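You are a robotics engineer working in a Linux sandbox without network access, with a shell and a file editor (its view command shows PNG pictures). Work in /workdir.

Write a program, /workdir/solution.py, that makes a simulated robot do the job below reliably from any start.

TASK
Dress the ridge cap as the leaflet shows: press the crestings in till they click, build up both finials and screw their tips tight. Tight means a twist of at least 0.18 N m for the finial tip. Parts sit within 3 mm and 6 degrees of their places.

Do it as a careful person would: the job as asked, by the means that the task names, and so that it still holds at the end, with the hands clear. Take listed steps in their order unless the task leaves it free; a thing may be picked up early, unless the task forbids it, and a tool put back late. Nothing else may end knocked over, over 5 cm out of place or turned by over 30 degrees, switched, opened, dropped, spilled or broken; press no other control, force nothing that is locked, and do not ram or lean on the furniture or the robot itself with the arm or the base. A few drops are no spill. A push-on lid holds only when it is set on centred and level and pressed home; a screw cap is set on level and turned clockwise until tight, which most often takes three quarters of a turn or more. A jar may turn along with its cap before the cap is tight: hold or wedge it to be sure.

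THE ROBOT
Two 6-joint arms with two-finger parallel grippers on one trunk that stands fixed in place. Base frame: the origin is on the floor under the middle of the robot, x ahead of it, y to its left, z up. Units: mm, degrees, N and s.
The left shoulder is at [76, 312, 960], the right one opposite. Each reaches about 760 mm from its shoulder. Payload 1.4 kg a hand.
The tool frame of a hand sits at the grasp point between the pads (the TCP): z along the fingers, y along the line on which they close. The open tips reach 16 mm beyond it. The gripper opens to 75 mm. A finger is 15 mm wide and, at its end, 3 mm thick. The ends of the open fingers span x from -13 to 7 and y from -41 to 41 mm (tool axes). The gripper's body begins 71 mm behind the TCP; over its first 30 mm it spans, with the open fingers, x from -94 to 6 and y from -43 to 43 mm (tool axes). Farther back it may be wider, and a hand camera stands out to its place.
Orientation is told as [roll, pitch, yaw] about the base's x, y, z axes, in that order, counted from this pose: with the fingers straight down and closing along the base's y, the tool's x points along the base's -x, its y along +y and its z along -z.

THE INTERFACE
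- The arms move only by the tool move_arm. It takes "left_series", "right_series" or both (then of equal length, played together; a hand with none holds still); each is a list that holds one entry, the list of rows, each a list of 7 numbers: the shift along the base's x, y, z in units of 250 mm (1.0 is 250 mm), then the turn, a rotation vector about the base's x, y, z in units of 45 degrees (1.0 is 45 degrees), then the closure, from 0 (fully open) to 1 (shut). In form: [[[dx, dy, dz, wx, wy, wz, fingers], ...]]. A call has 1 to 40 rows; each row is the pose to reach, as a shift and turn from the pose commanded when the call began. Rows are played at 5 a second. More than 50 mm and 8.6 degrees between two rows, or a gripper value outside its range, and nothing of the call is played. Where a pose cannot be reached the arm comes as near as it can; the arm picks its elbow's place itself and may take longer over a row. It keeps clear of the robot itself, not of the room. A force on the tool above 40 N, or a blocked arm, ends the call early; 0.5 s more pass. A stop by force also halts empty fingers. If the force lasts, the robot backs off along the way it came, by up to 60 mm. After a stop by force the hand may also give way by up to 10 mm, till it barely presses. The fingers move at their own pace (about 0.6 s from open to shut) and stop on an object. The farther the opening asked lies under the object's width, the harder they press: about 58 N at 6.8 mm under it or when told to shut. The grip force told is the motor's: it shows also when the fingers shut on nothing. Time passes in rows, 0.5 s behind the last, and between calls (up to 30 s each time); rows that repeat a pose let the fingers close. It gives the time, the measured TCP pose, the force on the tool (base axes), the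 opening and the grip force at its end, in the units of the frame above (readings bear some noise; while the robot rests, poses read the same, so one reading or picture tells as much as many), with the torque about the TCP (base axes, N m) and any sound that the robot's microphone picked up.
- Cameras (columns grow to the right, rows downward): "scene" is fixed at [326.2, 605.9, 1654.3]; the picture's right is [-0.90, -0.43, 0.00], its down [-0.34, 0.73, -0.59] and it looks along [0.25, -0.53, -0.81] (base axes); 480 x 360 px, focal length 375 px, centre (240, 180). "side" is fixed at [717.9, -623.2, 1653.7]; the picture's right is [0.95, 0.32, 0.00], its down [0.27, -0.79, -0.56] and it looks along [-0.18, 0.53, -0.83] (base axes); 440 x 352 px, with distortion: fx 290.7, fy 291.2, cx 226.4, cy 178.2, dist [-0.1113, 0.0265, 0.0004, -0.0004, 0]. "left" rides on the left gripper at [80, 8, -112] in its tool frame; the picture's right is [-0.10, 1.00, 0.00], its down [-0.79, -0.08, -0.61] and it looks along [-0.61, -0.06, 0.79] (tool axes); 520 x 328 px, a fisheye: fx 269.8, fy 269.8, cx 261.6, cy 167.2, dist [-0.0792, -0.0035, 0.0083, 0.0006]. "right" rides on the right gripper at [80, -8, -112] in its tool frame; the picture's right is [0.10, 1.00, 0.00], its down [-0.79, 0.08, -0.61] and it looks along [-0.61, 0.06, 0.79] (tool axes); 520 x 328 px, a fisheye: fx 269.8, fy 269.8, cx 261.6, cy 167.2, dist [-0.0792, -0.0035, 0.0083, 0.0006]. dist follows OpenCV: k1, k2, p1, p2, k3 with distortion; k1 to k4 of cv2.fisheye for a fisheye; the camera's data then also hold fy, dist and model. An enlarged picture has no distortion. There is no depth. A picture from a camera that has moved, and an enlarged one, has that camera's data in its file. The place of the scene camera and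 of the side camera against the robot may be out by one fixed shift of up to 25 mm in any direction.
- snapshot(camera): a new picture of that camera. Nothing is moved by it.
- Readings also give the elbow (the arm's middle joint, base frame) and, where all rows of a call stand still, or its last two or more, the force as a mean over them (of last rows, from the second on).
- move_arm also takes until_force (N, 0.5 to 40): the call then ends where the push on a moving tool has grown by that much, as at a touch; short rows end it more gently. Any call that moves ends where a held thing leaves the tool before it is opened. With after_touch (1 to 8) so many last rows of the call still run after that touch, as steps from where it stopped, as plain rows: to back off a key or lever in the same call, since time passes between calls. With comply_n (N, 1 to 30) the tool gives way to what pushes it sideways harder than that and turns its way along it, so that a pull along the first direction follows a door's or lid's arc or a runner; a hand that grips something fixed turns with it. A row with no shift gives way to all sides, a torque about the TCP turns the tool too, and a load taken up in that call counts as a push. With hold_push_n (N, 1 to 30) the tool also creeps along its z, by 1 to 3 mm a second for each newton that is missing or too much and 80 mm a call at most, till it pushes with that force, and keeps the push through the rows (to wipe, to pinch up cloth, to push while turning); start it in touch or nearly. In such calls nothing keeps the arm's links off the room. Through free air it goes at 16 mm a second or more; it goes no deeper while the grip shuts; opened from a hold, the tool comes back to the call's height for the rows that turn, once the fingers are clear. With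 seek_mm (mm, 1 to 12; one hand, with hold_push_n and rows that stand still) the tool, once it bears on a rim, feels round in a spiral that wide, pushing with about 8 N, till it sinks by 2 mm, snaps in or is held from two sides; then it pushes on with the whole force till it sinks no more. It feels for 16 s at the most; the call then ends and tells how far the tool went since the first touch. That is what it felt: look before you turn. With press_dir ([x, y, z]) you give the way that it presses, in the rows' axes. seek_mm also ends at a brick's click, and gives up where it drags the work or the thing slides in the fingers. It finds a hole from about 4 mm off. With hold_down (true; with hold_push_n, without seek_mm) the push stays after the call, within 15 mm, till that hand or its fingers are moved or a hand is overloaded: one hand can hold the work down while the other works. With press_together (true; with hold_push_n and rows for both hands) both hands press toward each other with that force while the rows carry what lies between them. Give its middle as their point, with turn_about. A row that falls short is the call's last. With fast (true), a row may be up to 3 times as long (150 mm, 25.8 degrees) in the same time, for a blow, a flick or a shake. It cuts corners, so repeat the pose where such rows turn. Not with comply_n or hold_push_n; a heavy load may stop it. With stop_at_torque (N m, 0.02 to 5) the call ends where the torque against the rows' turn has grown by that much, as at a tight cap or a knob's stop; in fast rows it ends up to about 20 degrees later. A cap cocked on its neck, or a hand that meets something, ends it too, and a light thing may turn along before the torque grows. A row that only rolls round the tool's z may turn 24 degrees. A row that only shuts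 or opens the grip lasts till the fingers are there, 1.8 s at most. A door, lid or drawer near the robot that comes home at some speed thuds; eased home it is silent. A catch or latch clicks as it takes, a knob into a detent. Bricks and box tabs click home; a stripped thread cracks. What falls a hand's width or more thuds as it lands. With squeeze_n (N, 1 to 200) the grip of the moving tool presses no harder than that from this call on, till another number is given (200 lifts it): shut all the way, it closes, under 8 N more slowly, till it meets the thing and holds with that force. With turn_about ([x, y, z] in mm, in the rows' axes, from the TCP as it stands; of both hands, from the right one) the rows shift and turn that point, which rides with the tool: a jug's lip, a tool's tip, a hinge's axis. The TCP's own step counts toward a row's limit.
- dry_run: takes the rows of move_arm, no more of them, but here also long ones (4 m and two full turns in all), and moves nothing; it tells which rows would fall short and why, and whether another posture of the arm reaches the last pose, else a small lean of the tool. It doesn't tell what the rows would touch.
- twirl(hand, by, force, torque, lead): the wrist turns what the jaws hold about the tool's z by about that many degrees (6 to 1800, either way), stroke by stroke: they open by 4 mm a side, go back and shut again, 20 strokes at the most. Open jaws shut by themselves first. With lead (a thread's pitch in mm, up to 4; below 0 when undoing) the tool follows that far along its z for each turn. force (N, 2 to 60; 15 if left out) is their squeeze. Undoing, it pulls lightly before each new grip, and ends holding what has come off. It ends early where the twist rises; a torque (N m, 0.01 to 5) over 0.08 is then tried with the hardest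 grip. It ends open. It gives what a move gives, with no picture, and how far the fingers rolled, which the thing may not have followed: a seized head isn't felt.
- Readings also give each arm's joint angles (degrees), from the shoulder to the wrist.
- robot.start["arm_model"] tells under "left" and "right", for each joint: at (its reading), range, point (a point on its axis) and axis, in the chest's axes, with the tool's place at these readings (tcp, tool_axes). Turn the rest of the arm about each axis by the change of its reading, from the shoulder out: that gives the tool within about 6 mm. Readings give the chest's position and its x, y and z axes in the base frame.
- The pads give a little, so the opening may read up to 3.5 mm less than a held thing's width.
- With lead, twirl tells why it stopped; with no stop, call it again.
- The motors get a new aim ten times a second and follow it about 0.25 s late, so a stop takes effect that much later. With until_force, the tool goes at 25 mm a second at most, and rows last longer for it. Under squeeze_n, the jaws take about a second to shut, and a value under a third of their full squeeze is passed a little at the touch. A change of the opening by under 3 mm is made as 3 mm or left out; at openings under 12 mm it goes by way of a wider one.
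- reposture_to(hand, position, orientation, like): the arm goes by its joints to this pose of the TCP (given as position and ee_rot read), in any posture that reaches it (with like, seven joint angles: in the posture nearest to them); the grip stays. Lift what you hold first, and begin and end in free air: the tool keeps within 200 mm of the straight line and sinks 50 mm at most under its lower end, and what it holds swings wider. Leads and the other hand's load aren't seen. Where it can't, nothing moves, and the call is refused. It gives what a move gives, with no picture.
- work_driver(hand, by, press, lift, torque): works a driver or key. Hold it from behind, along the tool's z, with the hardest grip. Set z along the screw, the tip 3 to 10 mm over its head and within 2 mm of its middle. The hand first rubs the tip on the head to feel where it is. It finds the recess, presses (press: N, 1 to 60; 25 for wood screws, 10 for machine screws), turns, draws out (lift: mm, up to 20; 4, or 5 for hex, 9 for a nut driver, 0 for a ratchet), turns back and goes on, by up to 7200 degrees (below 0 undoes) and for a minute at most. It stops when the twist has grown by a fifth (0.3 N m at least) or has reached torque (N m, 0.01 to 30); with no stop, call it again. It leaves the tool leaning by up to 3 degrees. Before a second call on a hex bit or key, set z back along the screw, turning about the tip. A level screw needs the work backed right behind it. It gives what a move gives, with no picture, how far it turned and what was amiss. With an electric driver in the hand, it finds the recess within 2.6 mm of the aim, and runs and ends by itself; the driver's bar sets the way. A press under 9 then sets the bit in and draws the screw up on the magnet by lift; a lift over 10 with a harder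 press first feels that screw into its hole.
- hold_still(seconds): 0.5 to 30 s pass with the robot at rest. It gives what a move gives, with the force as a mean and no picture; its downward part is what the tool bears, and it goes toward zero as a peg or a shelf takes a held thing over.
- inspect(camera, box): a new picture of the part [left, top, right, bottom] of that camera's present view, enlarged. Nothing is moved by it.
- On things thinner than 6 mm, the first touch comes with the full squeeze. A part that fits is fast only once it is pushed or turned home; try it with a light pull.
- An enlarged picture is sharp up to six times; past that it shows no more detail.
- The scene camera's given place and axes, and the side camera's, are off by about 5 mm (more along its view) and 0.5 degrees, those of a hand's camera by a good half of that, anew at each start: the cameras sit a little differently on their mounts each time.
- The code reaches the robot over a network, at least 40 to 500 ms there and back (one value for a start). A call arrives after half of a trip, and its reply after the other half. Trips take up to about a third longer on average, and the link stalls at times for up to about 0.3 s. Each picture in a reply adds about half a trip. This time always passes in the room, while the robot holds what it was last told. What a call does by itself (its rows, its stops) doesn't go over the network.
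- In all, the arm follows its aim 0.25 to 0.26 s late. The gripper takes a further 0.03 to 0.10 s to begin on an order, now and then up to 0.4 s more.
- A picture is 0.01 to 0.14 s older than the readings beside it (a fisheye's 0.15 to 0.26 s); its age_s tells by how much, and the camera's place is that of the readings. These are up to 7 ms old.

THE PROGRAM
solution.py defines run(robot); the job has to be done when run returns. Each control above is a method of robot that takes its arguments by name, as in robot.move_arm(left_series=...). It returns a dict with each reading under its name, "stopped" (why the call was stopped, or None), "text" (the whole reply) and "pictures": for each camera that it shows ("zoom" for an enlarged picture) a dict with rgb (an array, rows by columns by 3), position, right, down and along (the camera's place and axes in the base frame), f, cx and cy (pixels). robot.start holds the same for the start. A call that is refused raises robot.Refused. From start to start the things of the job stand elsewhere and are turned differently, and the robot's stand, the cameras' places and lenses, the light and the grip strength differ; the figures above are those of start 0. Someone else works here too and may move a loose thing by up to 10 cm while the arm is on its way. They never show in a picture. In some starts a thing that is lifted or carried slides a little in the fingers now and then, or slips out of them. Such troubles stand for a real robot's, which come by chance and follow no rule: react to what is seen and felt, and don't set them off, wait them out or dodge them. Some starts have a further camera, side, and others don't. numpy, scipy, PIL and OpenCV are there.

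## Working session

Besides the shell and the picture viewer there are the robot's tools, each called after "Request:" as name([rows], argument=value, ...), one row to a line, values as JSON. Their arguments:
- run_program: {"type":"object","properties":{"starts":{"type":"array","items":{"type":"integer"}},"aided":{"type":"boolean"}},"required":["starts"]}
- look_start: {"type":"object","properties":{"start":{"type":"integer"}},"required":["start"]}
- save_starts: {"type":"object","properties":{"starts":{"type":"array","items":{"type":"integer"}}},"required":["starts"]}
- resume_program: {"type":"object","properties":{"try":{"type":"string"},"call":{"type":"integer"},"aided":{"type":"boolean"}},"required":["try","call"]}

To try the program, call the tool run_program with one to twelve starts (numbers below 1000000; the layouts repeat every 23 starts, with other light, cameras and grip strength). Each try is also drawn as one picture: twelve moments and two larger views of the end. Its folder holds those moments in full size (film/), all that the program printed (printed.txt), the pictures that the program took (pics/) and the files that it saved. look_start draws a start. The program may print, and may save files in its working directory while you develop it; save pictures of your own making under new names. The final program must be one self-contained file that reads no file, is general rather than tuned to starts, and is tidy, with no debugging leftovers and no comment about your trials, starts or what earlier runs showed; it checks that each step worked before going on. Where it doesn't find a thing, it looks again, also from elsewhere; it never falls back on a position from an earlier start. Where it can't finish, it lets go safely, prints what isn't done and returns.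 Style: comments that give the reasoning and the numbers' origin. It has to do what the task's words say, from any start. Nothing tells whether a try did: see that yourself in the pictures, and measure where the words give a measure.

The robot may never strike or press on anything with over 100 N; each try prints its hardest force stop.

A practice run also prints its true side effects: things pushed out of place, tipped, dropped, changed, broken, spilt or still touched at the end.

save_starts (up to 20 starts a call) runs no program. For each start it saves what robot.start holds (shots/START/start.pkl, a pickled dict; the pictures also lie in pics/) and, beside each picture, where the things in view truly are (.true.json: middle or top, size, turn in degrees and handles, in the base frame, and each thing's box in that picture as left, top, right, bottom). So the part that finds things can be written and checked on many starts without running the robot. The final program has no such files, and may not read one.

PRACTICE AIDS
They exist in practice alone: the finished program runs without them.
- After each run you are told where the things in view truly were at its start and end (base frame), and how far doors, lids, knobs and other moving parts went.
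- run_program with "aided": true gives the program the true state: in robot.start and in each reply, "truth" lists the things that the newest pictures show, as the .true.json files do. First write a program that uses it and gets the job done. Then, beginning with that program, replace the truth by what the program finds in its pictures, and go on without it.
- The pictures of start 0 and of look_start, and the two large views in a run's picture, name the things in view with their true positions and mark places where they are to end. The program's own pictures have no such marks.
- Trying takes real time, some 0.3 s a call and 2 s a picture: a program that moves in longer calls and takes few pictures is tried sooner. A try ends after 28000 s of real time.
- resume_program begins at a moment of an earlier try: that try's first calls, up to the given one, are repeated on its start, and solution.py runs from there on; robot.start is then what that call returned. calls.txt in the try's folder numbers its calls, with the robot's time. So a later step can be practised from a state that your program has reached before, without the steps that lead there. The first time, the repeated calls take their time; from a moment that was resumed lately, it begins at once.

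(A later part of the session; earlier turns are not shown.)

```bash
cd /workdir; cat src/40_belief.py src/50_arm.py
```

```text
# ---------------------------------------------------------------- what is believed

class Belief:
    """One Gaussian over all that is known only roughly: the arms' errors and the things' poses.

    Every picture ties the arm that took it to the things in it, so each sharpens the other.
    """

    def __init__(self):
        self.mean, self.cov = np.zeros(0), np.zeros((0, 0))

    def add(self, sigma, mean=0.0):
        slot = np.arange(len(sigma)) + len(self.mean)
        self.mean, self.cov = np.pad(self.mean, (0, len(slot))), np.pad(self.cov, (0, len(slot)))
        self.reset(slot, sigma, mean)
        return slot

    def reset(self, slot, sigma, mean=0.0):
        self.mean[slot] = mean
        self.cov[slot], self.cov[:, slot] = 0, 0
        self.loosen(slot, sigma)

    def loosen(self, slot, sigma):
        self.cov[slot, slot] += np.square(sigma)

    def fade(self, slot, sigma, kept):
        """Lets errors that wander within sigma keep only that share of their value."""
        self.mean[slot] *= kept
        self.cov[slot] *= np.reshape(kept, (-1, 1))
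        self.cov[:, slot] *= kept
        self.loosen(slot, sigma * np.sqrt(1 - np.square(kept)))


class Thing:
    """A part or the ridge. Its pose is kept in the room's frame, or in that of the hand that holds
    it, or in that of the ridge once it is fitted to it."""

    def __init__(self, belief):
        self.belief, self.slot = belief, belief.add(np.ones(6))
        self.kind, self.guess, self.holder, self.fitted_to = None, np.eye(4), None, None
        self.credit = 0.0        # the share of its outline that the last lookout to show it proved

    @property
    def shape(self):
        return (LIFTED if self.holder else SHAPES)[self.kind]

    @property
    def loose(self):
        return not self.holder and not self.fitted_to and self.kind != "ridge"

    def put(self, T, shift, rise, tilt, yaw, holder=None, fitted_to=None):
        """Starts afresh from that pose, with these doubts (mm and degrees)."""
        self.guess, self.holder, self.fitted_to = T, holder, fitted_to
        self.belief.reset(self.slot, self.doubts(shift, rise, tilt, yaw))

    def doubts(self, shift, rise, tilt, yaw):
        turned = self.kind in FINIAL[1:]
        return np.array([shift, shift, rise, tilt, tilt, 0.01 if turned else yaw])

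    def may_slide(self, shift, swing):
        """Allows for a slide between the pads and a swing about them; the jaws prevent the rest."""
        rates = twist_rates(inverse(self.guess) @ pose(PAD))
        rates *= (shift, 0.1 * shift, shift, 0.3 * swing, swing, 0.3 * swing)
        self.belief.cov[np.ix_(self.slot, self.slot)] += rates @ rates.T

    def at(self, mean=None):
        """The pose in the room or, while it is held, in the hand."""
        T = self.guess @ nudge((self.belief.mean if mean is None else mean)[self.slot])
        return self.fitted_to.at(mean) @ T if self.fitted_to else T

    def in_room(self):
        return self.holder.tool() @ self.at() if self.holder else self.at()

    def spot(self, margin=12):
        """Its middle in the room, and how far round that a picture of it should reach."""
        return apply(self.in_room(), self.shape.middle), self.shape.radius + margin

# ---------------------------------------------------------------- an arm

JOINTS = [0, 1, 3, 4, 5, 6]      # the third of the seven readings belongs to no joint
OPEN = 75.0

# Measured on the arms: how many degrees the aim must lead a joint before friction lets it move,
# and how many N m each further degree puts on it.
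FRICTION_LEAD = np.array([0.42, 1.6, 0.95, 1.1, 0.8, 0.8])
STIFFNESS = np.array([1.35, 1.35, 1.35, 0.18, 0.18, 0.18])
# What is left of a joint's error, in degrees, once its offset, sag and play are accounted for.
WANDER = np.array([0.12, 0.12, 0.15, 0.2, 0.2, 0.2])
# How far a joint may come to rest off its goal, and how far it turns to take up its play.
JITTER = np.array([0.1, 0.25, 0.3, 0.35, 0.16, 0.14])
BACKLASH = 0.3
SWAY = np.full(3, 0.5)           # the same for the trunk, in mm


class Arm:
    """Moves one arm by its joints, against their friction, and knows where the hand truly is.

    Joint angles are always those that the motors read. Poses are true ones in the room.
    """

    def __init__(self, robot, name, belief):
        self.robot, self.name, self.belief = robot, name, belief
        self.side = 1 if name == "left" else -1
        start = robot.start
        model = start["arm_model"][name]
        chest = pose(start["chest position"], np.transpose(start["chest axes"]))
        self.zero = np.array(model["at"])[JOINTS]
        self.limits = np.array(model["range"])[JOINTS].T
        self.points = apply(chest, model["point"])[JOINTS]
        self.axes = unit(np.array(model["axis"])[JOINTS] @ chest[:3, :3].T)
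        tool_axes = Rotation.from_matrix(np.transpose(model["tool_axes"])).as_matrix()
        self.zero_pose = chest @ pose(model["tcp"], tool_axes)

        self.offset = belief.add([1, 1, 1, 2.5, 2.5, 2.5])              # degrees
        # Degrees per N m of weight, and degrees by which a link trails its motor.
        self.sag = belief.add([0.01, 0.1, 0.1, 0.3, 0.3, 0.01], [0, 0, 0, 0.4, 0.3, 0])
        self.play = belief.add([0.04, 0.03, 0.03, 0.06, 0.08, 0.08], [-0.1, 0, 0, -0.08, -0.15, -0.13])
        self.wander = belief.add(WANDER)
        self.base = belief.add([2, 2, 6])                               # mm
        self.sway = belief.add(SWAY)
        self.mount = belief.add([3, 3, 3, 0.3, 0.3, 0.3])               # the camera on the hand

        self.q, self.way, self.sounds = self.zero, np.zeros(6), ""
        self.note(start)
        self.told_mount = inverse(self.told_pose(start)) @ View(start["pictures"][name]).told_pose
        self.aim, self.aim_known, self.other = self.q, False, None
        self.lead, self.droop = FRICTION_LEAD, np.zeros(6)
        self.closure, self.held, self.gripped, self.unseen = 0.0, None, OPEN, np.zeros(6)

    # ------------------------------------------------------------ kinematics

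    def chain(self, q):
        """The tool's pose, and each joint's point and axis, of a faultless arm."""
        R, t = np.eye(3), np.zeros(3)
        points, axes = np.empty((6, 3)), np.empty((6, 3))
        for j in range(6):
            points[j], axes[j] = R @ self.points[j] + t, R @ self.axes[j]
            R = R @ turn(self.axes[j] * (q[j] - self.zero[j]))
            t = points[j] - R @ self.points[j]
        return pose(t, R) @ self.zero_pose, points, axes

    def rates(self, q):
        """The tool's pose, and its shift (mm) and turn (degrees) per degree of each joint."""
        T, points, axes = self.chain(q)
        return T, np.vstack([np.radians(np.cross(axes, T[:3, 3] - points)).T, axes.T])

    def solve(self, goal, q):
        """The faultless arm's angles for a pose, from q on, and by how many mm they miss it."""
        weight = np.array([1, 1, 1, 3, 3, 3])      # a degree counts as 3 mm
        for _ in range(40):
            T, J = self.rates(q)
            miss = weight * np.r_[goal[:3, 3] - T[:3, 3], turn_of(goal @ inverse(T))]
            if np.linalg.norm(miss) < 0.02:
                break
            J = J * weight[:, None]
            step = np.linalg.solve(J.T @ J + 0.003 * np.eye(6), J.T @ miss)
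            q, before = np.clip(q + step * min(1, 20 / np.abs(step).max()), *self.limits), q
            if np.abs(q - before).max() < 0.001:
                break
        return q, np.linalg.norm(miss)

    def weight_torques(self, q):
        """Roughly what the arm's own weight puts on each joint, in N m."""
        T, points, axes = self.chain(q)
        places, newtons = np.vstack([points[2:], apply(T, (-40, 0, -90))]), [12, 9, 4, 4, 7]
        return np.array([sum(w * np.cross(p - points[j], -UP) @ axes[j] for w, p in
                             list(zip(newtons, places))[max(j - 1, 0):]) for j in range(6)]) / 1000

    def errors(self, torques, mean):
        return (mean[self.offset] + mean[self.sag] * torques + mean[self.play] * self.way
                + mean[self.wander])

    def true_chain(self, q, mean, torques=None):
        torques = self.weight_torques(q) if torques is None else torques
        T, points, axes = self.chain(q + self.errors(torques, mean))
        shift = mean[self.base] + mean[self.sway]
        return pose(shift) @ T, points + shift, axes

    def tool(self, q=None):
        """Where the hand truly is, or would be at these readings."""
        return self.true_chain(self.q if q is None else q, self.belief.mean)[0]

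    def joints_for(self, goal, near=None):
        """The readings at which the hand truly has that pose, and how far they miss it."""
        mean = self.belief.mean
        true, miss = self.solve(pose(-mean[self.base] - mean[self.sway]) @ goal,
                                self.q if near is None else near)
        return true - self.errors(self.weight_torques(true - mean[self.offset]), mean), miss

    def beyond_reach(self, T):
        """A quick test that spares solving for most of the poses that are too far away."""
        wrist = self.points[5] + self.axes[5] * (self.axes[5] @ (self.points[4] - self.points[5]))
        links = np.linalg.norm(np.diff([*self.points[1:4], wrist], axis=0), axis=1).sum()
        return np.linalg.norm(apply(T @ inverse(self.zero_pose), wrist) - self.points[1]) > links + 20

    def room_in_joints(self, q):
        """Degrees to the nearest joint limit."""
        return min((q - self.limits[0]).min(), (self.limits[1] - q).min())

    # ------------------------------------------------------------ readings

    def told_pose(self, reply):
        R = Rotation.from_euler("xyz", reply[self.name + "_ee_rot"], degrees=True).as_matrix()
        return pose(reply[self.name + "_position"], R @ hand_axes(0, 0))

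    def note(self, reply):
        self.reply = reply
        self.width = reply[self.name + "_grip_width"]
        self.twist = reply[self.name + "_ft_torque"][2]
        self.sounds += reply.get("heard", "")
        self.note_pose(self.told_pose(reply), np.array(reply[self.name + "_joint angles"])[JOINTS])

    def holding(self):
        """Whether the shut fingers still have their part between them, and not just its rod."""
        return self.width > self.gripped / 3

    def note_pose(self, told, near):
        # The pose is told in finer steps than the angles are, so they are taken from it.
        self.q = self.solve(told, near)[0]

    # ------------------------------------------------------------ moving

    def send(self, aims, closures, **options):
        """Plays joint aims, with rows put in where a step is longer than a row may be."""
        if not self.aim_known:
            self.sync()
        aims = np.clip(aims, self.limits[0] + 0.5, self.limits[1] - 0.5)
        poses, grips = [self.chain(self.aim)[0]], [self.closure]
        stride = 3 if options.get("fast") else 1
        for aim, closure in zip(aims, closures):
            A, B = poses[-1], self.chain(aim)[0]
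            n = 1 + int(max(np.linalg.norm(B[:3, 3] - A[:3, 3]) / 48,
                            np.linalg.norm(turn_of(B @ inverse(A))) / 8.3) / stride)
            poses += [between(A, B, k / n) for k in range(1, n + 1)]
            grips += [closure] * n
        before = self.q
        for first in range(0, len(poses) - 1, 40):
            A = poses[first]
            rows = [[*(B[:3, 3] - A[:3, 3]) / 250, *turn_of(B @ inverse(A)) / 45, grip]
                    for B, grip in list(zip(poses, grips))[first + 1:first + 41]]
            reply = self.robot.move_arm(**{self.name + "_series": [np.array(rows).tolist()]}, **options)
            self.note(reply)
            done = not reply["stopped"] and not any("out of reach" in key for key in reply)
            if not done:
                break
        self.aim, self.closure = aims[-1], closures[-1]
        self.unseen += np.abs(self.q - before)
        if not done:
            # The robot then aims both arms at poses that it measured at some untold moment.
            self.aim, self.aim_known, self.other.aim_known = self.q, False, False
        return done

    def sync(self):
        """Makes the robot's aim known: rows only ever tell it how to change."""
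        self.aim = self.q
        try:
            self.note(self.robot.reposture_to(
                hand=self.name, position=list(self.reply[self.name + "_position"]),
                orientation=list(self.reply[self.name + "_ee_rot"]),
                like=list(self.reply[self.name + "_joint angles"])))
            self.aim_known = True
        except self.robot.Refused:
            pass      # as at the very edge of its reach; the next move tries again

    def follow(self, path, width=None, free=True, push=None, **options):
        """Takes the joints through a list of angles, each aim led on by what friction holds back.

        A joint that is to stand still gets no lead, so its friction holds it. With push the aims
        are set off by what the joints need to put that force on the tool. In free air the leads
        are learnt from where the joints come to rest.
        """
        before = at = self.q
        aims, way = [], np.zeros(6)
        for q in path:
            moves = np.abs(q - at) > 0.04
            way, at = np.where(moves, np.sign(q - at), way), np.where(moves, q, at)
            aims.append(q + self.droop + way * self.lead)
            if push is not None:
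                aims[-1] = aims[-1] + self.yield_under(push, q)
        closure = self.closure if width is None else 1 - np.clip(width / OPEN, 0, 1)
        done = self.send(aims + aims[-1:], [closure] * (len(aims) + 1), **options)
        for step in np.diff([before, *(path if len(path) > 1 else [self.q])], axis=0):
            self.way = np.clip(self.way + 2 * step / BACKLASH, -1, 1)
        if done and free:
            short = np.clip(way * (path[-1] - self.q), -1, 1)
            # A joint that didn't move at all may need much more than it fell short by.
            short += 0.2 * FRICTION_LEAD * (way != 0) * (np.abs(self.q - before) < 0.06)
            self.droop = np.clip(self.droop + 0.2 * way * short, -FRICTION_LEAD, FRICTION_LEAD)
            self.lead = np.clip(self.lead + 0.3 * short, 0.6 * FRICTION_LEAD, 1.6 * FRICTION_LEAD)
        return done

    def rest(self):
        """Takes the lead off the aims, so that the joints stop creeping, and waits a little:
        a picture shows the room as it was a quarter of a second before."""
        if not self.aim_known or np.abs(self.aim - self.q - self.droop).max() > 0.3:
            self.send([self.q + self.droop] * 2, [self.closure] * 2)

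    def off_by(self, goal, point, tolerance):
        """How a point of the hand misses its place at the goal, in shares of the tolerances
        (three shifts, three turns), and how each joint changes that."""
        T = self.tool()
        J = self.rates(self.q)[1]
        J[:3] += np.radians(np.cross(J[3:].T, T[:3, :3] @ point)).T
        miss = np.r_[apply(goal, point) - apply(T, point), turn_of(goal @ inverse(T))]
        return miss / tolerance, J / np.reshape(tolerance, (6, 1))

    def settle(self, goal, point, tolerance, tries=10):
        """Nudges the joints till the readings put a point of the hand at its place.

        Every joint that is moved comes to rest a little off, so only those are moved that gain
        more than that. Returns the largest miss, as a share of its tolerance.
        """
        least = np.inf
        for _ in range(tries):
            miss, J = self.off_by(goal, point, tolerance)
            # A miss that grows that much means that the hand bears on something.
            if not 1 < np.abs(miss).max() < least + 8:
                break
            least = min(least, np.abs(miss).max())
            choices = []
            for joints in (list(c) for n in range(1, 7) for c in combinations(range(6), n)):
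                step, A = np.zeros(6), J[:, joints]
                step[joints] = np.linalg.solve(A.T @ A + 0.05 * np.eye(len(joints)), A.T @ miss)
                risk = 0.2 * np.square(A * JITTER[joints]).sum() + 0.05 * step @ step
                choices.append((np.square(miss - J @ step).sum() + risk, step))
            self.follow([self.q + min(choices, key=lambda choice: choice[0])[1]])
        return np.abs(self.off_by(goal, point, tolerance)[0]).max()

    def yield_under(self, force, q):
        """By how many degrees the joints' aims must lie ahead for the tool to put out that force."""
        return np.degrees(self.rates(q)[1][:3].T @ force) / 1000 / STIFFNESS

    def line(self, goals, step=25.0):
        """Joint angles along straight lines through the poses, at about step mm a row."""
        path, A = [self.q], self.tool()
        for B in goals:
            length = max(np.linalg.norm(B[:3, 3] - A[:3, 3]), 5 * np.linalg.norm(turn_of(B @ inverse(A))))
            n = 1 + int(length / step)
            for k in range(1, n + 1):
                path.append(self.joints_for(between(A, B, k / n), path[-1])[0])
            A = B
        return path[1:]

    def go(self, *goals, step=25.0, **options):
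        return self.follow(self.line(goals, step), **options)

    def grip(self, width, **options):
        """Sets the fingers and waits for them, with the arm's aim as it is."""
        self.send([self.aim] * 2, [1 - np.clip(width / OPEN, 0, 1)] * 2, **options)
```

```bash
cd /workdir; cat src/60_eyes.py src/65_room.py src/20_shapes.py
```

```text
# ---------------------------------------------------------------- seeing

def pixel_rates(view, outline):
    """How the outline's pixels move with a small motion in the camera's frame: points x 2 x 6."""
    shifts = np.stack([view.pixels(outline.points + 0.01 * e) - outline.at for e in np.eye(3)], -1) / 0.01
    return np.concatenate([shifts, np.radians(np.cross(outline.points[:, None], shifts))], -1)


class Look:
    """The pictures that one hand takes from one pose, and what follows from them."""

    def __init__(self, arm, things):
        self.arm, self.belief, self.things = arm, arm.belief, things
        arm.rest()
        self.wide = View(arm.robot.snapshot(camera=arm.name)["pictures"][arm.name])
        self.views = [self.wide]
        arm.note_pose(self.wide.told_pose @ inverse(arm.told_mount), arm.q)
        self.torques = arm.weight_torques(arm.q)
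        # Any move takes up the joints' play anew, and a long one changes all of their wander.
        kept = np.exp(-0.15 * (arm.unseen > 0.05) - arm.unseen.max() / 25)
        self.belief.fade(arm.wander, WANDER, kept)
        self.belief.fade(arm.sway, SWAY, np.full(3, kept.min()))
        arm.unseen = np.zeros(6)
        self.quality, self.seen, self.proof = {}, {}, {}

    def camera(self, mean=None):
        mean = self.belief.mean if mean is None else mean
        tool = self.arm.true_chain(self.arm.q, mean, self.torques)[0]
        return tool @ self.arm.told_mount @ nudge(mean[self.arm.mount])

    def layout(self, mean):
        """For each thing and finger: its shape, its pose in the camera's frame, and how that
        pose moves with the belief. Also the solids of the hand that screen them."""
        arm = self.arm
        tool, points, axes = arm.true_chain(arm.q, mean, self.torques)
        hand = inverse(arm.told_mount @ nudge(mean[arm.mount]))
        room = hand @ inverse(tool)
        on_hand = np.zeros((6, len(mean)))
        on_hand[:, arm.mount] = -np.eye(6)
        axes = axes @ room[:3, :3].T
        joints = -np.vstack([np.radians(np.cross(apply(room, points), axes)).T, axes.T])
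        in_room = on_hand.copy()
        for slot, factor in ((arm.offset, 1), (arm.wander, 1), (arm.sag, self.torques), (arm.play, arm.way)):
            in_room[:, slot] = joints * factor
        in_room[:3, arm.base] = in_room[:3, arm.sway] = -room[:3, :3]

        items = {}
        for thing in self.things:
            if thing.holder in (None, arm):
                frame, rates = (hand, on_hand.copy()) if thing.holder else (room, in_room.copy())
                T = frame @ thing.at(mean)
                for mover in filter(None, (thing, thing.fitted_to)):
                    M = frame @ mover.at(mean)
                    rates[:, mover.slot] = twist_rates(M @ pose(R=turn(-mean[mover.slot[3:]])))
                items[thing] = thing.shape, T, rates
        screens = {"palm": (PALM, hand)}
        for side in (1, -1):
            T = hand @ pose((0, side * arm.width / 2, 0))
            items[side], screens[side] = (FINGERS[side], T, on_hand), (FINGER_SCREENS[side], T)
        screens.update({key: item[:2] for key, item in items.items() if key not in screens})
        screens.update({"cleats": (CLEATS, items[thing][1]) for thing in self.things if thing.kind == "ridge"})
        return items, screens

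    def outlines(self, views, targets, mean, most=300):
        items, screens = self.layout(mean)
        for view in views:
            for target in targets:
                shape, T, rates = items[target]
                if view.shows(apply(T, shape.corners), -60).any():
                    others = [solid for key, solid in screens.items() if key != target]
                    outline = contour(view, shape, T, others, most)
                    if len(outline.at) >= 8:
                        yield view, target, outline, rates

    def enlarge(self, point, half):
        """Takes an enlarged picture of what lies within half mm of a point of the room."""
        point = apply(inverse(self.camera()), point)
        size = self.wide.size
        reach = np.clip(half * self.wide.focal[0] / np.linalg.norm(point), 44, size[1] / 2 - 1)
        middle = np.clip(self.wide.pixels(point), reach, size - reach)
        box = np.r_[middle - reach, middle + reach].astype(int).tolist()
        self.views.append(View(self.arm.robot.inspect(camera=self.arm.name, box=box)["pictures"]["zoom"]))
        return self.views[-1]

    def search(self, view, targets, draws=3000, finest=1, boldness=1.0):
        """Searches all that the belief allows for the best match of the outlines with the edges.

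        It breeds from the best of many random draws, on ever finer edge maps. Returns the belief's
        mean for the best match, and its score.
        """
        mean = self.belief.mean
        found = list(self.outlines([view], targets, mean, 100))
        if not found:
            return mean, 0.0
        thin = slice(None, None, 1 + sum(len(outline.at) for _, _, outline, _ in found) // 250)
        at, normals, sign = (np.concatenate([getattr(outline, field) for _, _, outline, _ in found])[thin]
                             for field in ("at", "normals", "sign"))
        root = np.linalg.cholesky(self.belief.cov) * boldness
        moves = np.concatenate([pixel_rates(view, outline) @ (rates @ root)
                                for _, _, outline, rates in found])[thin]
        # Only the few mixes of unknowns that move the outlines most are searched.
        U, spread, mixes = np.linalg.svd(moves.reshape(2 * len(at), -1), full_matrices=False)
        moves, mixes = (U[:, :7] * spread[:7]).T.astype(np.float32), mixes[:7]
        spread = spread[:7] / np.sqrt(len(at))
        way = np.round(np.arctan2(normals[:, 1], normals[:, 0]) / (np.pi / 8)).astype(int)
        layer = np.where(sign == 0, 16 + way % 8, (way + 8 * (sign > 0)) % 16)

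        random = np.random.default_rng(0)
        crowd = random.normal(size=(draws, len(spread)))
        shrink = max(finest, 2 ** int(np.log2(max(np.linalg.norm(spread) / 6, 1))))
        while shrink >= finest:
            maps = view.edge_maps(shrink)
            for _ in range(4):
                P = ((crowd.astype(np.float32) @ moves).reshape(len(crowd), -1, 2) + at + 0.5) / shrink
                P = np.clip(P.astype(np.int32), 0, np.array(maps.shape[:0:-1]) - 1)
                score = maps[layer, P[..., 1], P[..., 0]].mean(1) - 0.004 * (crowd ** 2).sum(1)
                best = crowd[np.argsort(-score)[:max(draws // 100, 15)]]
                scatter = 0.5 / np.hypot(spread / (1.5 * shrink), 2)
                young = np.repeat(best, 12, 0)
                crowd = np.vstack([best, young + random.normal(size=young.shape) * scatter])
            shrink //= 2
        return mean + root @ (best[0] @ mixes), score.max()

    def refine(self, views, targets, mean, reaches=(6, 4, 3, 2)):
        """Draws the outlines onto the nearest edges, sought within ever fewer pixels.

        Returns the new mean and covariance. self.quality then tells for each target which share
        of its outline lies on an edge, and self.seen how many points that was judged by.
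        """
        prior = np.linalg.inv(self.belief.cov)
        for reach in reaches:
            H, pull = prior.copy(), prior @ (self.belief.mean - mean)
            hits = dict.fromkeys(targets, 0.0)
            self.seen.update(hits)
            for view, target, outline, rates in self.outlines(views, targets, mean):
                # The shapes are right to about 0.15 mm and the edges to about half a pixel.
                grain = max(0.55, 0.15 * view.focal[0] / np.linalg.norm(outline.points, axis=1).mean())
                offset, strength = view.edge_offsets(outline.at, outline.normals, outline.sign,
                                                     round(reach * grain / 0.55))
                sigma = grain * max(1, reach / 2)
                weight = np.clip((strength - 0.5) / 3, 0, 1) / (1 + (offset / sigma) ** 2) ** 2
                # Neighbouring points share their errors, so a long outline counts for few of them.
                weight *= min(0.5, 30 / len(offset)) / sigma ** 2
                J = (pixel_rates(view, outline) * outline.normals[..., None]).sum(1)
                H += rates.T @ (J.T * weight @ J) @ rates
                pull += rates.T @ (J.T @ (weight * offset))
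                worth = np.where(outline.rim, 1, 0.4)
                hits[target] += worth @ ((np.abs(offset) < 2 * grain) & (strength > 1))
                self.seen[target] += worth.sum()
            cov = np.linalg.inv(H)
            mean = mean + cov @ pull
        self.quality = {target: hits[target] / max(self.seen[target], 1) for target in targets}
        return mean, (cov + cov.T) / 2

    def shake(self, views, thing, rounds=50):
        """Refines from many starts round the best fit so far, and returns the best one. Edges that
        run side by side can hold a single fit some degrees off."""
        random = np.random.default_rng(0)
        best, start = -1, self.belief.mean
        for _ in range(rounds):
            result = self.refine(views, [thing], start)
            if self.quality[thing] > best:
                best, (mean, cov) = self.quality[thing], result
            rates = self.layout(mean)[0][thing][2]
            jolt = np.linalg.solve(np.linalg.cholesky(rates @ cov @ rates.T).T, random.normal(size=6))
            start = mean + cov @ rates.T @ jolt * 4 * 10 ** random.uniform()
        return mean

    def accept(self, views, targets, mean, reaches=(6, 4, 3, 2)):
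        """Refines and believes. self.proof keeps each target's best quality in any picture."""
        self.belief.mean, self.belief.cov = self.refine(views, targets, mean, reaches)
        for target in targets:
            self.proof[target] = max(self.proof.get(target, 0), self.quality[target])

    def on_level(self, pixels, height):
        """The points at that height over the table which pixels of the wide picture show."""
        camera = self.camera()
        rays = self.wide.rays(pixels) @ camera[:3, :3].T
        return camera[:3, 3] + rays * (TABLE + height - camera[2, 3]) / np.minimum(rays[..., 2:], -0.05)

    def masks(self):
        """Which pixels of the wide picture are white, which dark, and which show the work area
        with nothing known in front of it."""
        pixels = np.stack(np.meshgrid(*[np.arange(n) for n in self.wide.size]), -1)
        points = self.on_level(pixels, 0)
        free = on_work_area(points)
        points = apply(inverse(self.camera()), points)
        free &= self.wide.shows(points)
        screened = hidden(points[::2, ::2].reshape(-1, 3), self.layout(self.belief.mean)[1].values())
        screened = screened.reshape(free[::2, ::2].shape).astype(np.uint8)
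        free &= cv2.resize(cv2.dilate(screened, np.ones((5, 5))), self.wide.size) == 0
        rgb = cv2.GaussianBlur(self.wide.rgb, (0, 0), 0.7).astype(float)
        # Most of the work area is bare mat. The parts are about twice or half as bright.
        mat = np.median(rgb[free], 0) if free.any() else np.full(3, 128)
        white = rgb.min(2) > 1.42 * mat.min()
        return white, rgb.max(2) < 0.62 * mat.max(), free

# ---------------------------------------------------------------- room to move

def planes_around(points):
    return np.unique(ConvexHull(points).equations.round(4), axis=0)


def gap_to(planes, points):
    """How near the points come to a convex solid; below zero they reach into it."""
    return (points @ planes[:, :3].T + planes[:, 3]).max(1).min(initial=1000)


CLOUDS = {kind: shape.cloud() for kind, shape in SHAPES.items()}
CLOUDS["cleats"] = CLEATS.cloud(6)
# A cresting's share of its rack.
CLOUDS["rack"] = Shape([block((-40, 40, -18, 18, -RACK_TOP), (-40, 40, -18, 18, -1))]).cloud()

# The gripper's body as the robot's description gives it, the wider part behind it, and the stalk
# of the camera. The camera itself is taken for a ball; on the table it stops 16 to 19 mm up.
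BODY = [np.array(list(product(*spans))) for spans in (
    ((-94, 6), (-43, 43), (-101, -71)), ((-94, 6), (-62, 62), (-240, -101)), ((0, 70), (-16, 16), (-122, -102)))]
BODY_PLANES = [planes_around(corners) for corners in BODY]
CAMERA_RADIUS = 19.0
FINGER_PLANES = [planes_around(FINGERS[1].corners[4 * a:4 * b]) for a, b in ((0, 3), (2, 4), (3, 7))]


def bounds_of(shape):
    """The planes of an upright twelve-sided prism round a shape."""
    normals = np.array([turn((0, 0, a))[0] for a in range(0, 360, 30)] + [UP, -UP])
    return np.c_[normals, -(shape.corners @ normals.T).max(0)]


BOUNDS = {kind: bounds_of(shape) for kind, shape in SHAPES.items()}


def gaps(arm, T, width, cloud):
    """How near the fingers, and the rest of the hand, come to a cloud of points.

    The table counts for the rest of the hand only, since the fingertips are set to it on purpose.
    """
    camera = arm.told_mount[:3, 3]
    points = apply(inverse(T), cloud[np.square(cloud - T[:3, 3]).sum(1) < 260 ** 2])
    folded = points[np.square(points).sum(1) < 130 ** 2]
    folded[:, 1] = np.abs(folded[:, 1]) - width / 2
    to_camera = min(np.linalg.norm(points - camera, axis=1).min(initial=1000), apply(T, camera)[2] - TABLE)
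    return (min(gap_to(planes, folded) for planes in FINGER_PLANES),
            min(to_camera - CAMERA_RADIUS, *(gap_to(planes, points) for planes in BODY_PLANES)))


def drawn_in(arm, T):
    """The pose, moved toward the shoulder as far as it takes to keep the elbow bent."""
    inward = unit((arm.points[0] - T[:3, 3]) * (1, 1, 0))
    for shift in range(0, 200, 10):
        q, miss = arm.joints_for(pose(shift * inward) @ T)
        if miss < 1 and q[2] > 35:
            return pose(shift * inward) @ T
    return T


def route(arm, goal, cloud):
    """Poses to the goal: up, across at the least height that is clear, and down."""
    start = arm.tool()
    for height in np.arange(min(start[2, 3], goal[2, 3]), 1080, 15):
        A, B = (T if T[2, 3] >= height else drawn_in(arm, raised(T, height - T[2, 3])) for T in (start, goal))
        n = 2 + int(max(np.linalg.norm(B[:3, 3] - A[:3, 3]), 3 * np.linalg.norm(turn_of(B @ inverse(A)))) / 15)
        if all(clear_by(arm, between(A, B, share), cloud) > 18 for share in np.linspace(0, 1, n)[1:-1]):
            break
    return [A, B, goal]


def clear_by(arm, T, cloud):
    """The least gap round the hand and what it holds."""
    lowest = apply(T, FINGERS[1].corners)[:, 2].min()
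    least = min(gaps(arm, T, arm.width if arm.held else OPEN, cloud))
    if arm.held:
        load = T @ arm.held.at()
        lowest = min(lowest, apply(load, arm.held.shape.corners)[:, 2].min())
        least = min(least, gap_to(BOUNDS[arm.held.kind], apply(inverse(load), cloud)))
    return min(least, lowest - TABLE)

# ---------------------------------------------------------------- the kit and the hand
# Lengths in mm, measured from enlarged pictures. A part's origin is the middle of the face that
# it stands on.

TABLE = 740.0        # only a first guess: each arm's height over the table is measured
RACK_TOP = 20.0      # heights over the table ...
RIDGE_TOP = 49.3
PLATE_TOP = 7.0      # ... of the plate that carries the rods
ROD_TOP = 177.6
ROD_X = 177.8        # along the ridge from its middle
SLOT_PITCH = 50.0
THREAD = 7.0         # how far over its seat a tip rests on the end of its rod
PITCH = 1.25         # of that thread
TENON = 14.0         # how far a cresting reaches below its foot

HEIGHT = dict(hood=54, washer=8, pedestal=36, globe=44, collar=12, tip=79, lily=80, clover=62,
              ring=43)
CRESTINGS = ("lily", "clover", "ring")                                 # from the middle outward
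FINIAL = ("hood", "washer", "pedestal", "globe", "collar", "tip")      # from the bottom up


def on_work_area(points, margin=0):
    """Whether points lie over the part of the mat that the arms can reach."""
    return (np.abs(points[..., :2] - (675, 0)) < np.array([275, 680]) - margin).all(-1)


def bored(profile, mouth=7.1):
    """A turned part with the countersunk mouth of its bore on top."""
    top = profile[-1][1]
    return lathe(profile + [(mouth, top), (4.5, top - mouth + 4.4), (4.5, top - mouth + 2)])


def hood_pieces():
    """Half a cone with a straight flat end; +x points to the round side."""
    def level(r, z):
        round_side = [(r * np.cos(a), r * np.sin(a), z) for a in np.radians(np.linspace(-90, 90, 17))]
        return round_side + [(-25.1, r, z), (-25.1, -r, z)]
    return [loft([level(54.9, 0), level(54.9, 5.4), level(15.6, 40.7)]),
            bored([(16.8, 39.7), (16.8, 54)], 4.8)]


def cresting_pieces(kind):
    def mirrored(half):
        return plate(half + [(-x, z) for x, z in half[::-1]], 5.7)
    pieces = [block((-24, 24, -7, 7, 0), (-24, 24, -7, 7, 6.5))]
    if kind == "ring":
        return pieces + [hoop(0, 24.2, 11.5, 18.5, 5.0)]
    pieces += [mirrored([(12, 6), (4.7, 14.2)]), mirrored([(4.7, 13), (4.7, 30)])]
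    if kind == "clover":
        return pieces + [hoop(x, z, 4.9, 11, 5.7) for x, z in ((12, 33.2), (-12, 33.2), (0, 51.2))]
    curl = band([(3.5, 33), (9.5, 46.3), (15.5, 49), (21.5, 46), (23.3, 39.2), (20.8, 33.5)],
                [(8, 33), (12.7, 41.5), (15.2, 43), (16.7, 42.5), (17.8, 38.7), (16.3, 35)], 5.0)
    return pieces + [block((-11, 11, -3.7, 3.7, 27.4), (-11, 11, -3.7, 3.7, 32.8)),
                     mirrored([(3.1, 32.3), (9.1, 44.6), (10.9, 54.9), (8.9, 65.8), (3.1, 80)]),
                     curl, moved(curl, standing(0, 0, 0, 180))]


def ridge_pieces():
    """The ridge cap along x, with its base plate, its two rods and the mouths of its slots."""
    half_round = [(178 + 53.8 * np.cos(a), 53.8 * np.sin(a))
                  for a in np.radians(np.linspace(-90, 90, 17))]
    base = half_round + [(-x, -y) for x, y in half_round]
    pieces = [loft([[(x, y, z) for x, y in base] for z in (0, PLATE_TOP)]),
              block(*[(-151.8, 151.8, -w, w, z) for w, z in ((55.1, 7), (55.1, 13.6), (17.9, RIDGE_TOP))])]
    rod = lathe([(3.7, 6), (3.7, 166.7), (3.3, 166.9), (3.3, 174.3), (1.9, ROD_TOP)], 16)
    pieces += [moved(rod, standing(x, 0, 0)) for x in (-ROD_X, ROD_X)]
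    for x in (np.arange(6) - 2.5) * SLOT_PITCH:
        pieces.append(block(*[(x - 15.3, x + 15.3, -4.3, 4.3, RIDGE_TOP + z) for z in (-1, 0.01)]))
    return pieces


PIECES = {kind: cresting_pieces(kind) for kind in CRESTINGS}
PIECES.update(
    hood=hood_pieces(),
    washer=[bored([(16.2, 0), (17.1, 0.9), (17.1, 7.1), (16.2, 8)])],
    pedestal=[bored([(24.1, 0), (24.1, 9), (15.8, 15), (12.1, 19.1), (10.5, 29.1), (13.2, 31.8), (13.7, 36)])],
    globe=[bored([(24.1 * np.cos(a), 22 + 24.1 * np.sin(a))
                  for a in np.linspace(-1, 1, 15) * np.arcsin(22 / 24.1)])],
    collar=[bored([(14.2, 0), (17.1, 2.6), (17.1, 8.7), (14.2, 12)])],
    tip=[lathe([(14.1, 0), (14.1, 14.9), (8.6, 19.9), (11.9, 30.4), (3.6, 70.2), (4.7, 73.2), (4.7, 76.9),
                (3.4, 79)])])
SHAPES = {kind: Shape(pieces, tone=-1 if kind == "washer" else 1) for kind, pieces in PIECES.items()}
SHAPES["ridge"] = Shape(ridge_pieces(), tone=[0, 1, 0, 0] + 6 * [-1])
# The four bars on the table between which the ridge lies.
CLEATS = Shape([moved(block(*[(-length, length, near, near + 15, z) for z in (0, top)]), standing(0, 0, 0, yaw))
                for length, near, top, first in ((90, 55.6, 12, 0), (35, 232.5, 7, 90)) for yaw in (first, first + 180)])

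# In the hand a cresting also shows its tenon, and the fingers' shade can make any part look dark.
TENON_PIECE = block((-12.5, 12.5, -2.5, 2.5, -TENON), (-15, 15, -3.9, 3.9, -10), (-15, 15, -3.9, 3.9, 1))
LIFTED = {kind: Shape(pieces + [TENON_PIECE] * (kind in CRESTINGS), tone=0) for kind, pieces in PIECES.items()}

# A finger's cross-sections in the tool's frame, from its root to its end:
# z, x of the upper and the lower edge, y of the pad, y of the back at the lower and the upper edge.
FINGER = np.array([(-66, -84.0, 5.2, 2.7, 28.6, 16), (-47, -50.5, 6.8, 2.2, 22.1, 11),
                   (-28, -39.1, 6.9, 1.2, 14.0, 7), (-12, -29.1, 6.6, 0.9, 7.6, 5),
                   (1, -17.4, 6.4, 0.1, 5.4, 3.5), (8, -11.2, 6.6, 0.1, 4.1, 3),
                   (15.5, -4.5, 6.3, 0.1, 2.9, 2)])


def finger_shape(side, margin=0.0):
    rings = np.array([[(upper - margin, pad - margin, z), (lower + margin, pad - margin, z),
                       (lower + margin, back + margin, z), (upper - margin, thin + margin, z)]
                      for z, upper, lower, pad, back, thin in FINGER])
    rings[-1, :, 2] += margin
    return Shape([loft(rings if side > 0 else rings[:, ::-1] * (1, -1, 1))], tone=-1)


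PAD = np.array([1.0, 0.0, 9.0])      # the middle of the fingertips' pads, in the tool's frame
FINGERS = {side: finger_shape(side) for side in (1, -1)}
# As screens the fingers are taken a little larger, so that their edges aren't taken for a part's.
FINGER_SCREENS = {side: finger_shape(side, 0.8) for side in (1, -1)}
PALM = Shape([block((-94, 8, -62, 62, -101), (-94, 8, -62, 62, -62))])
```

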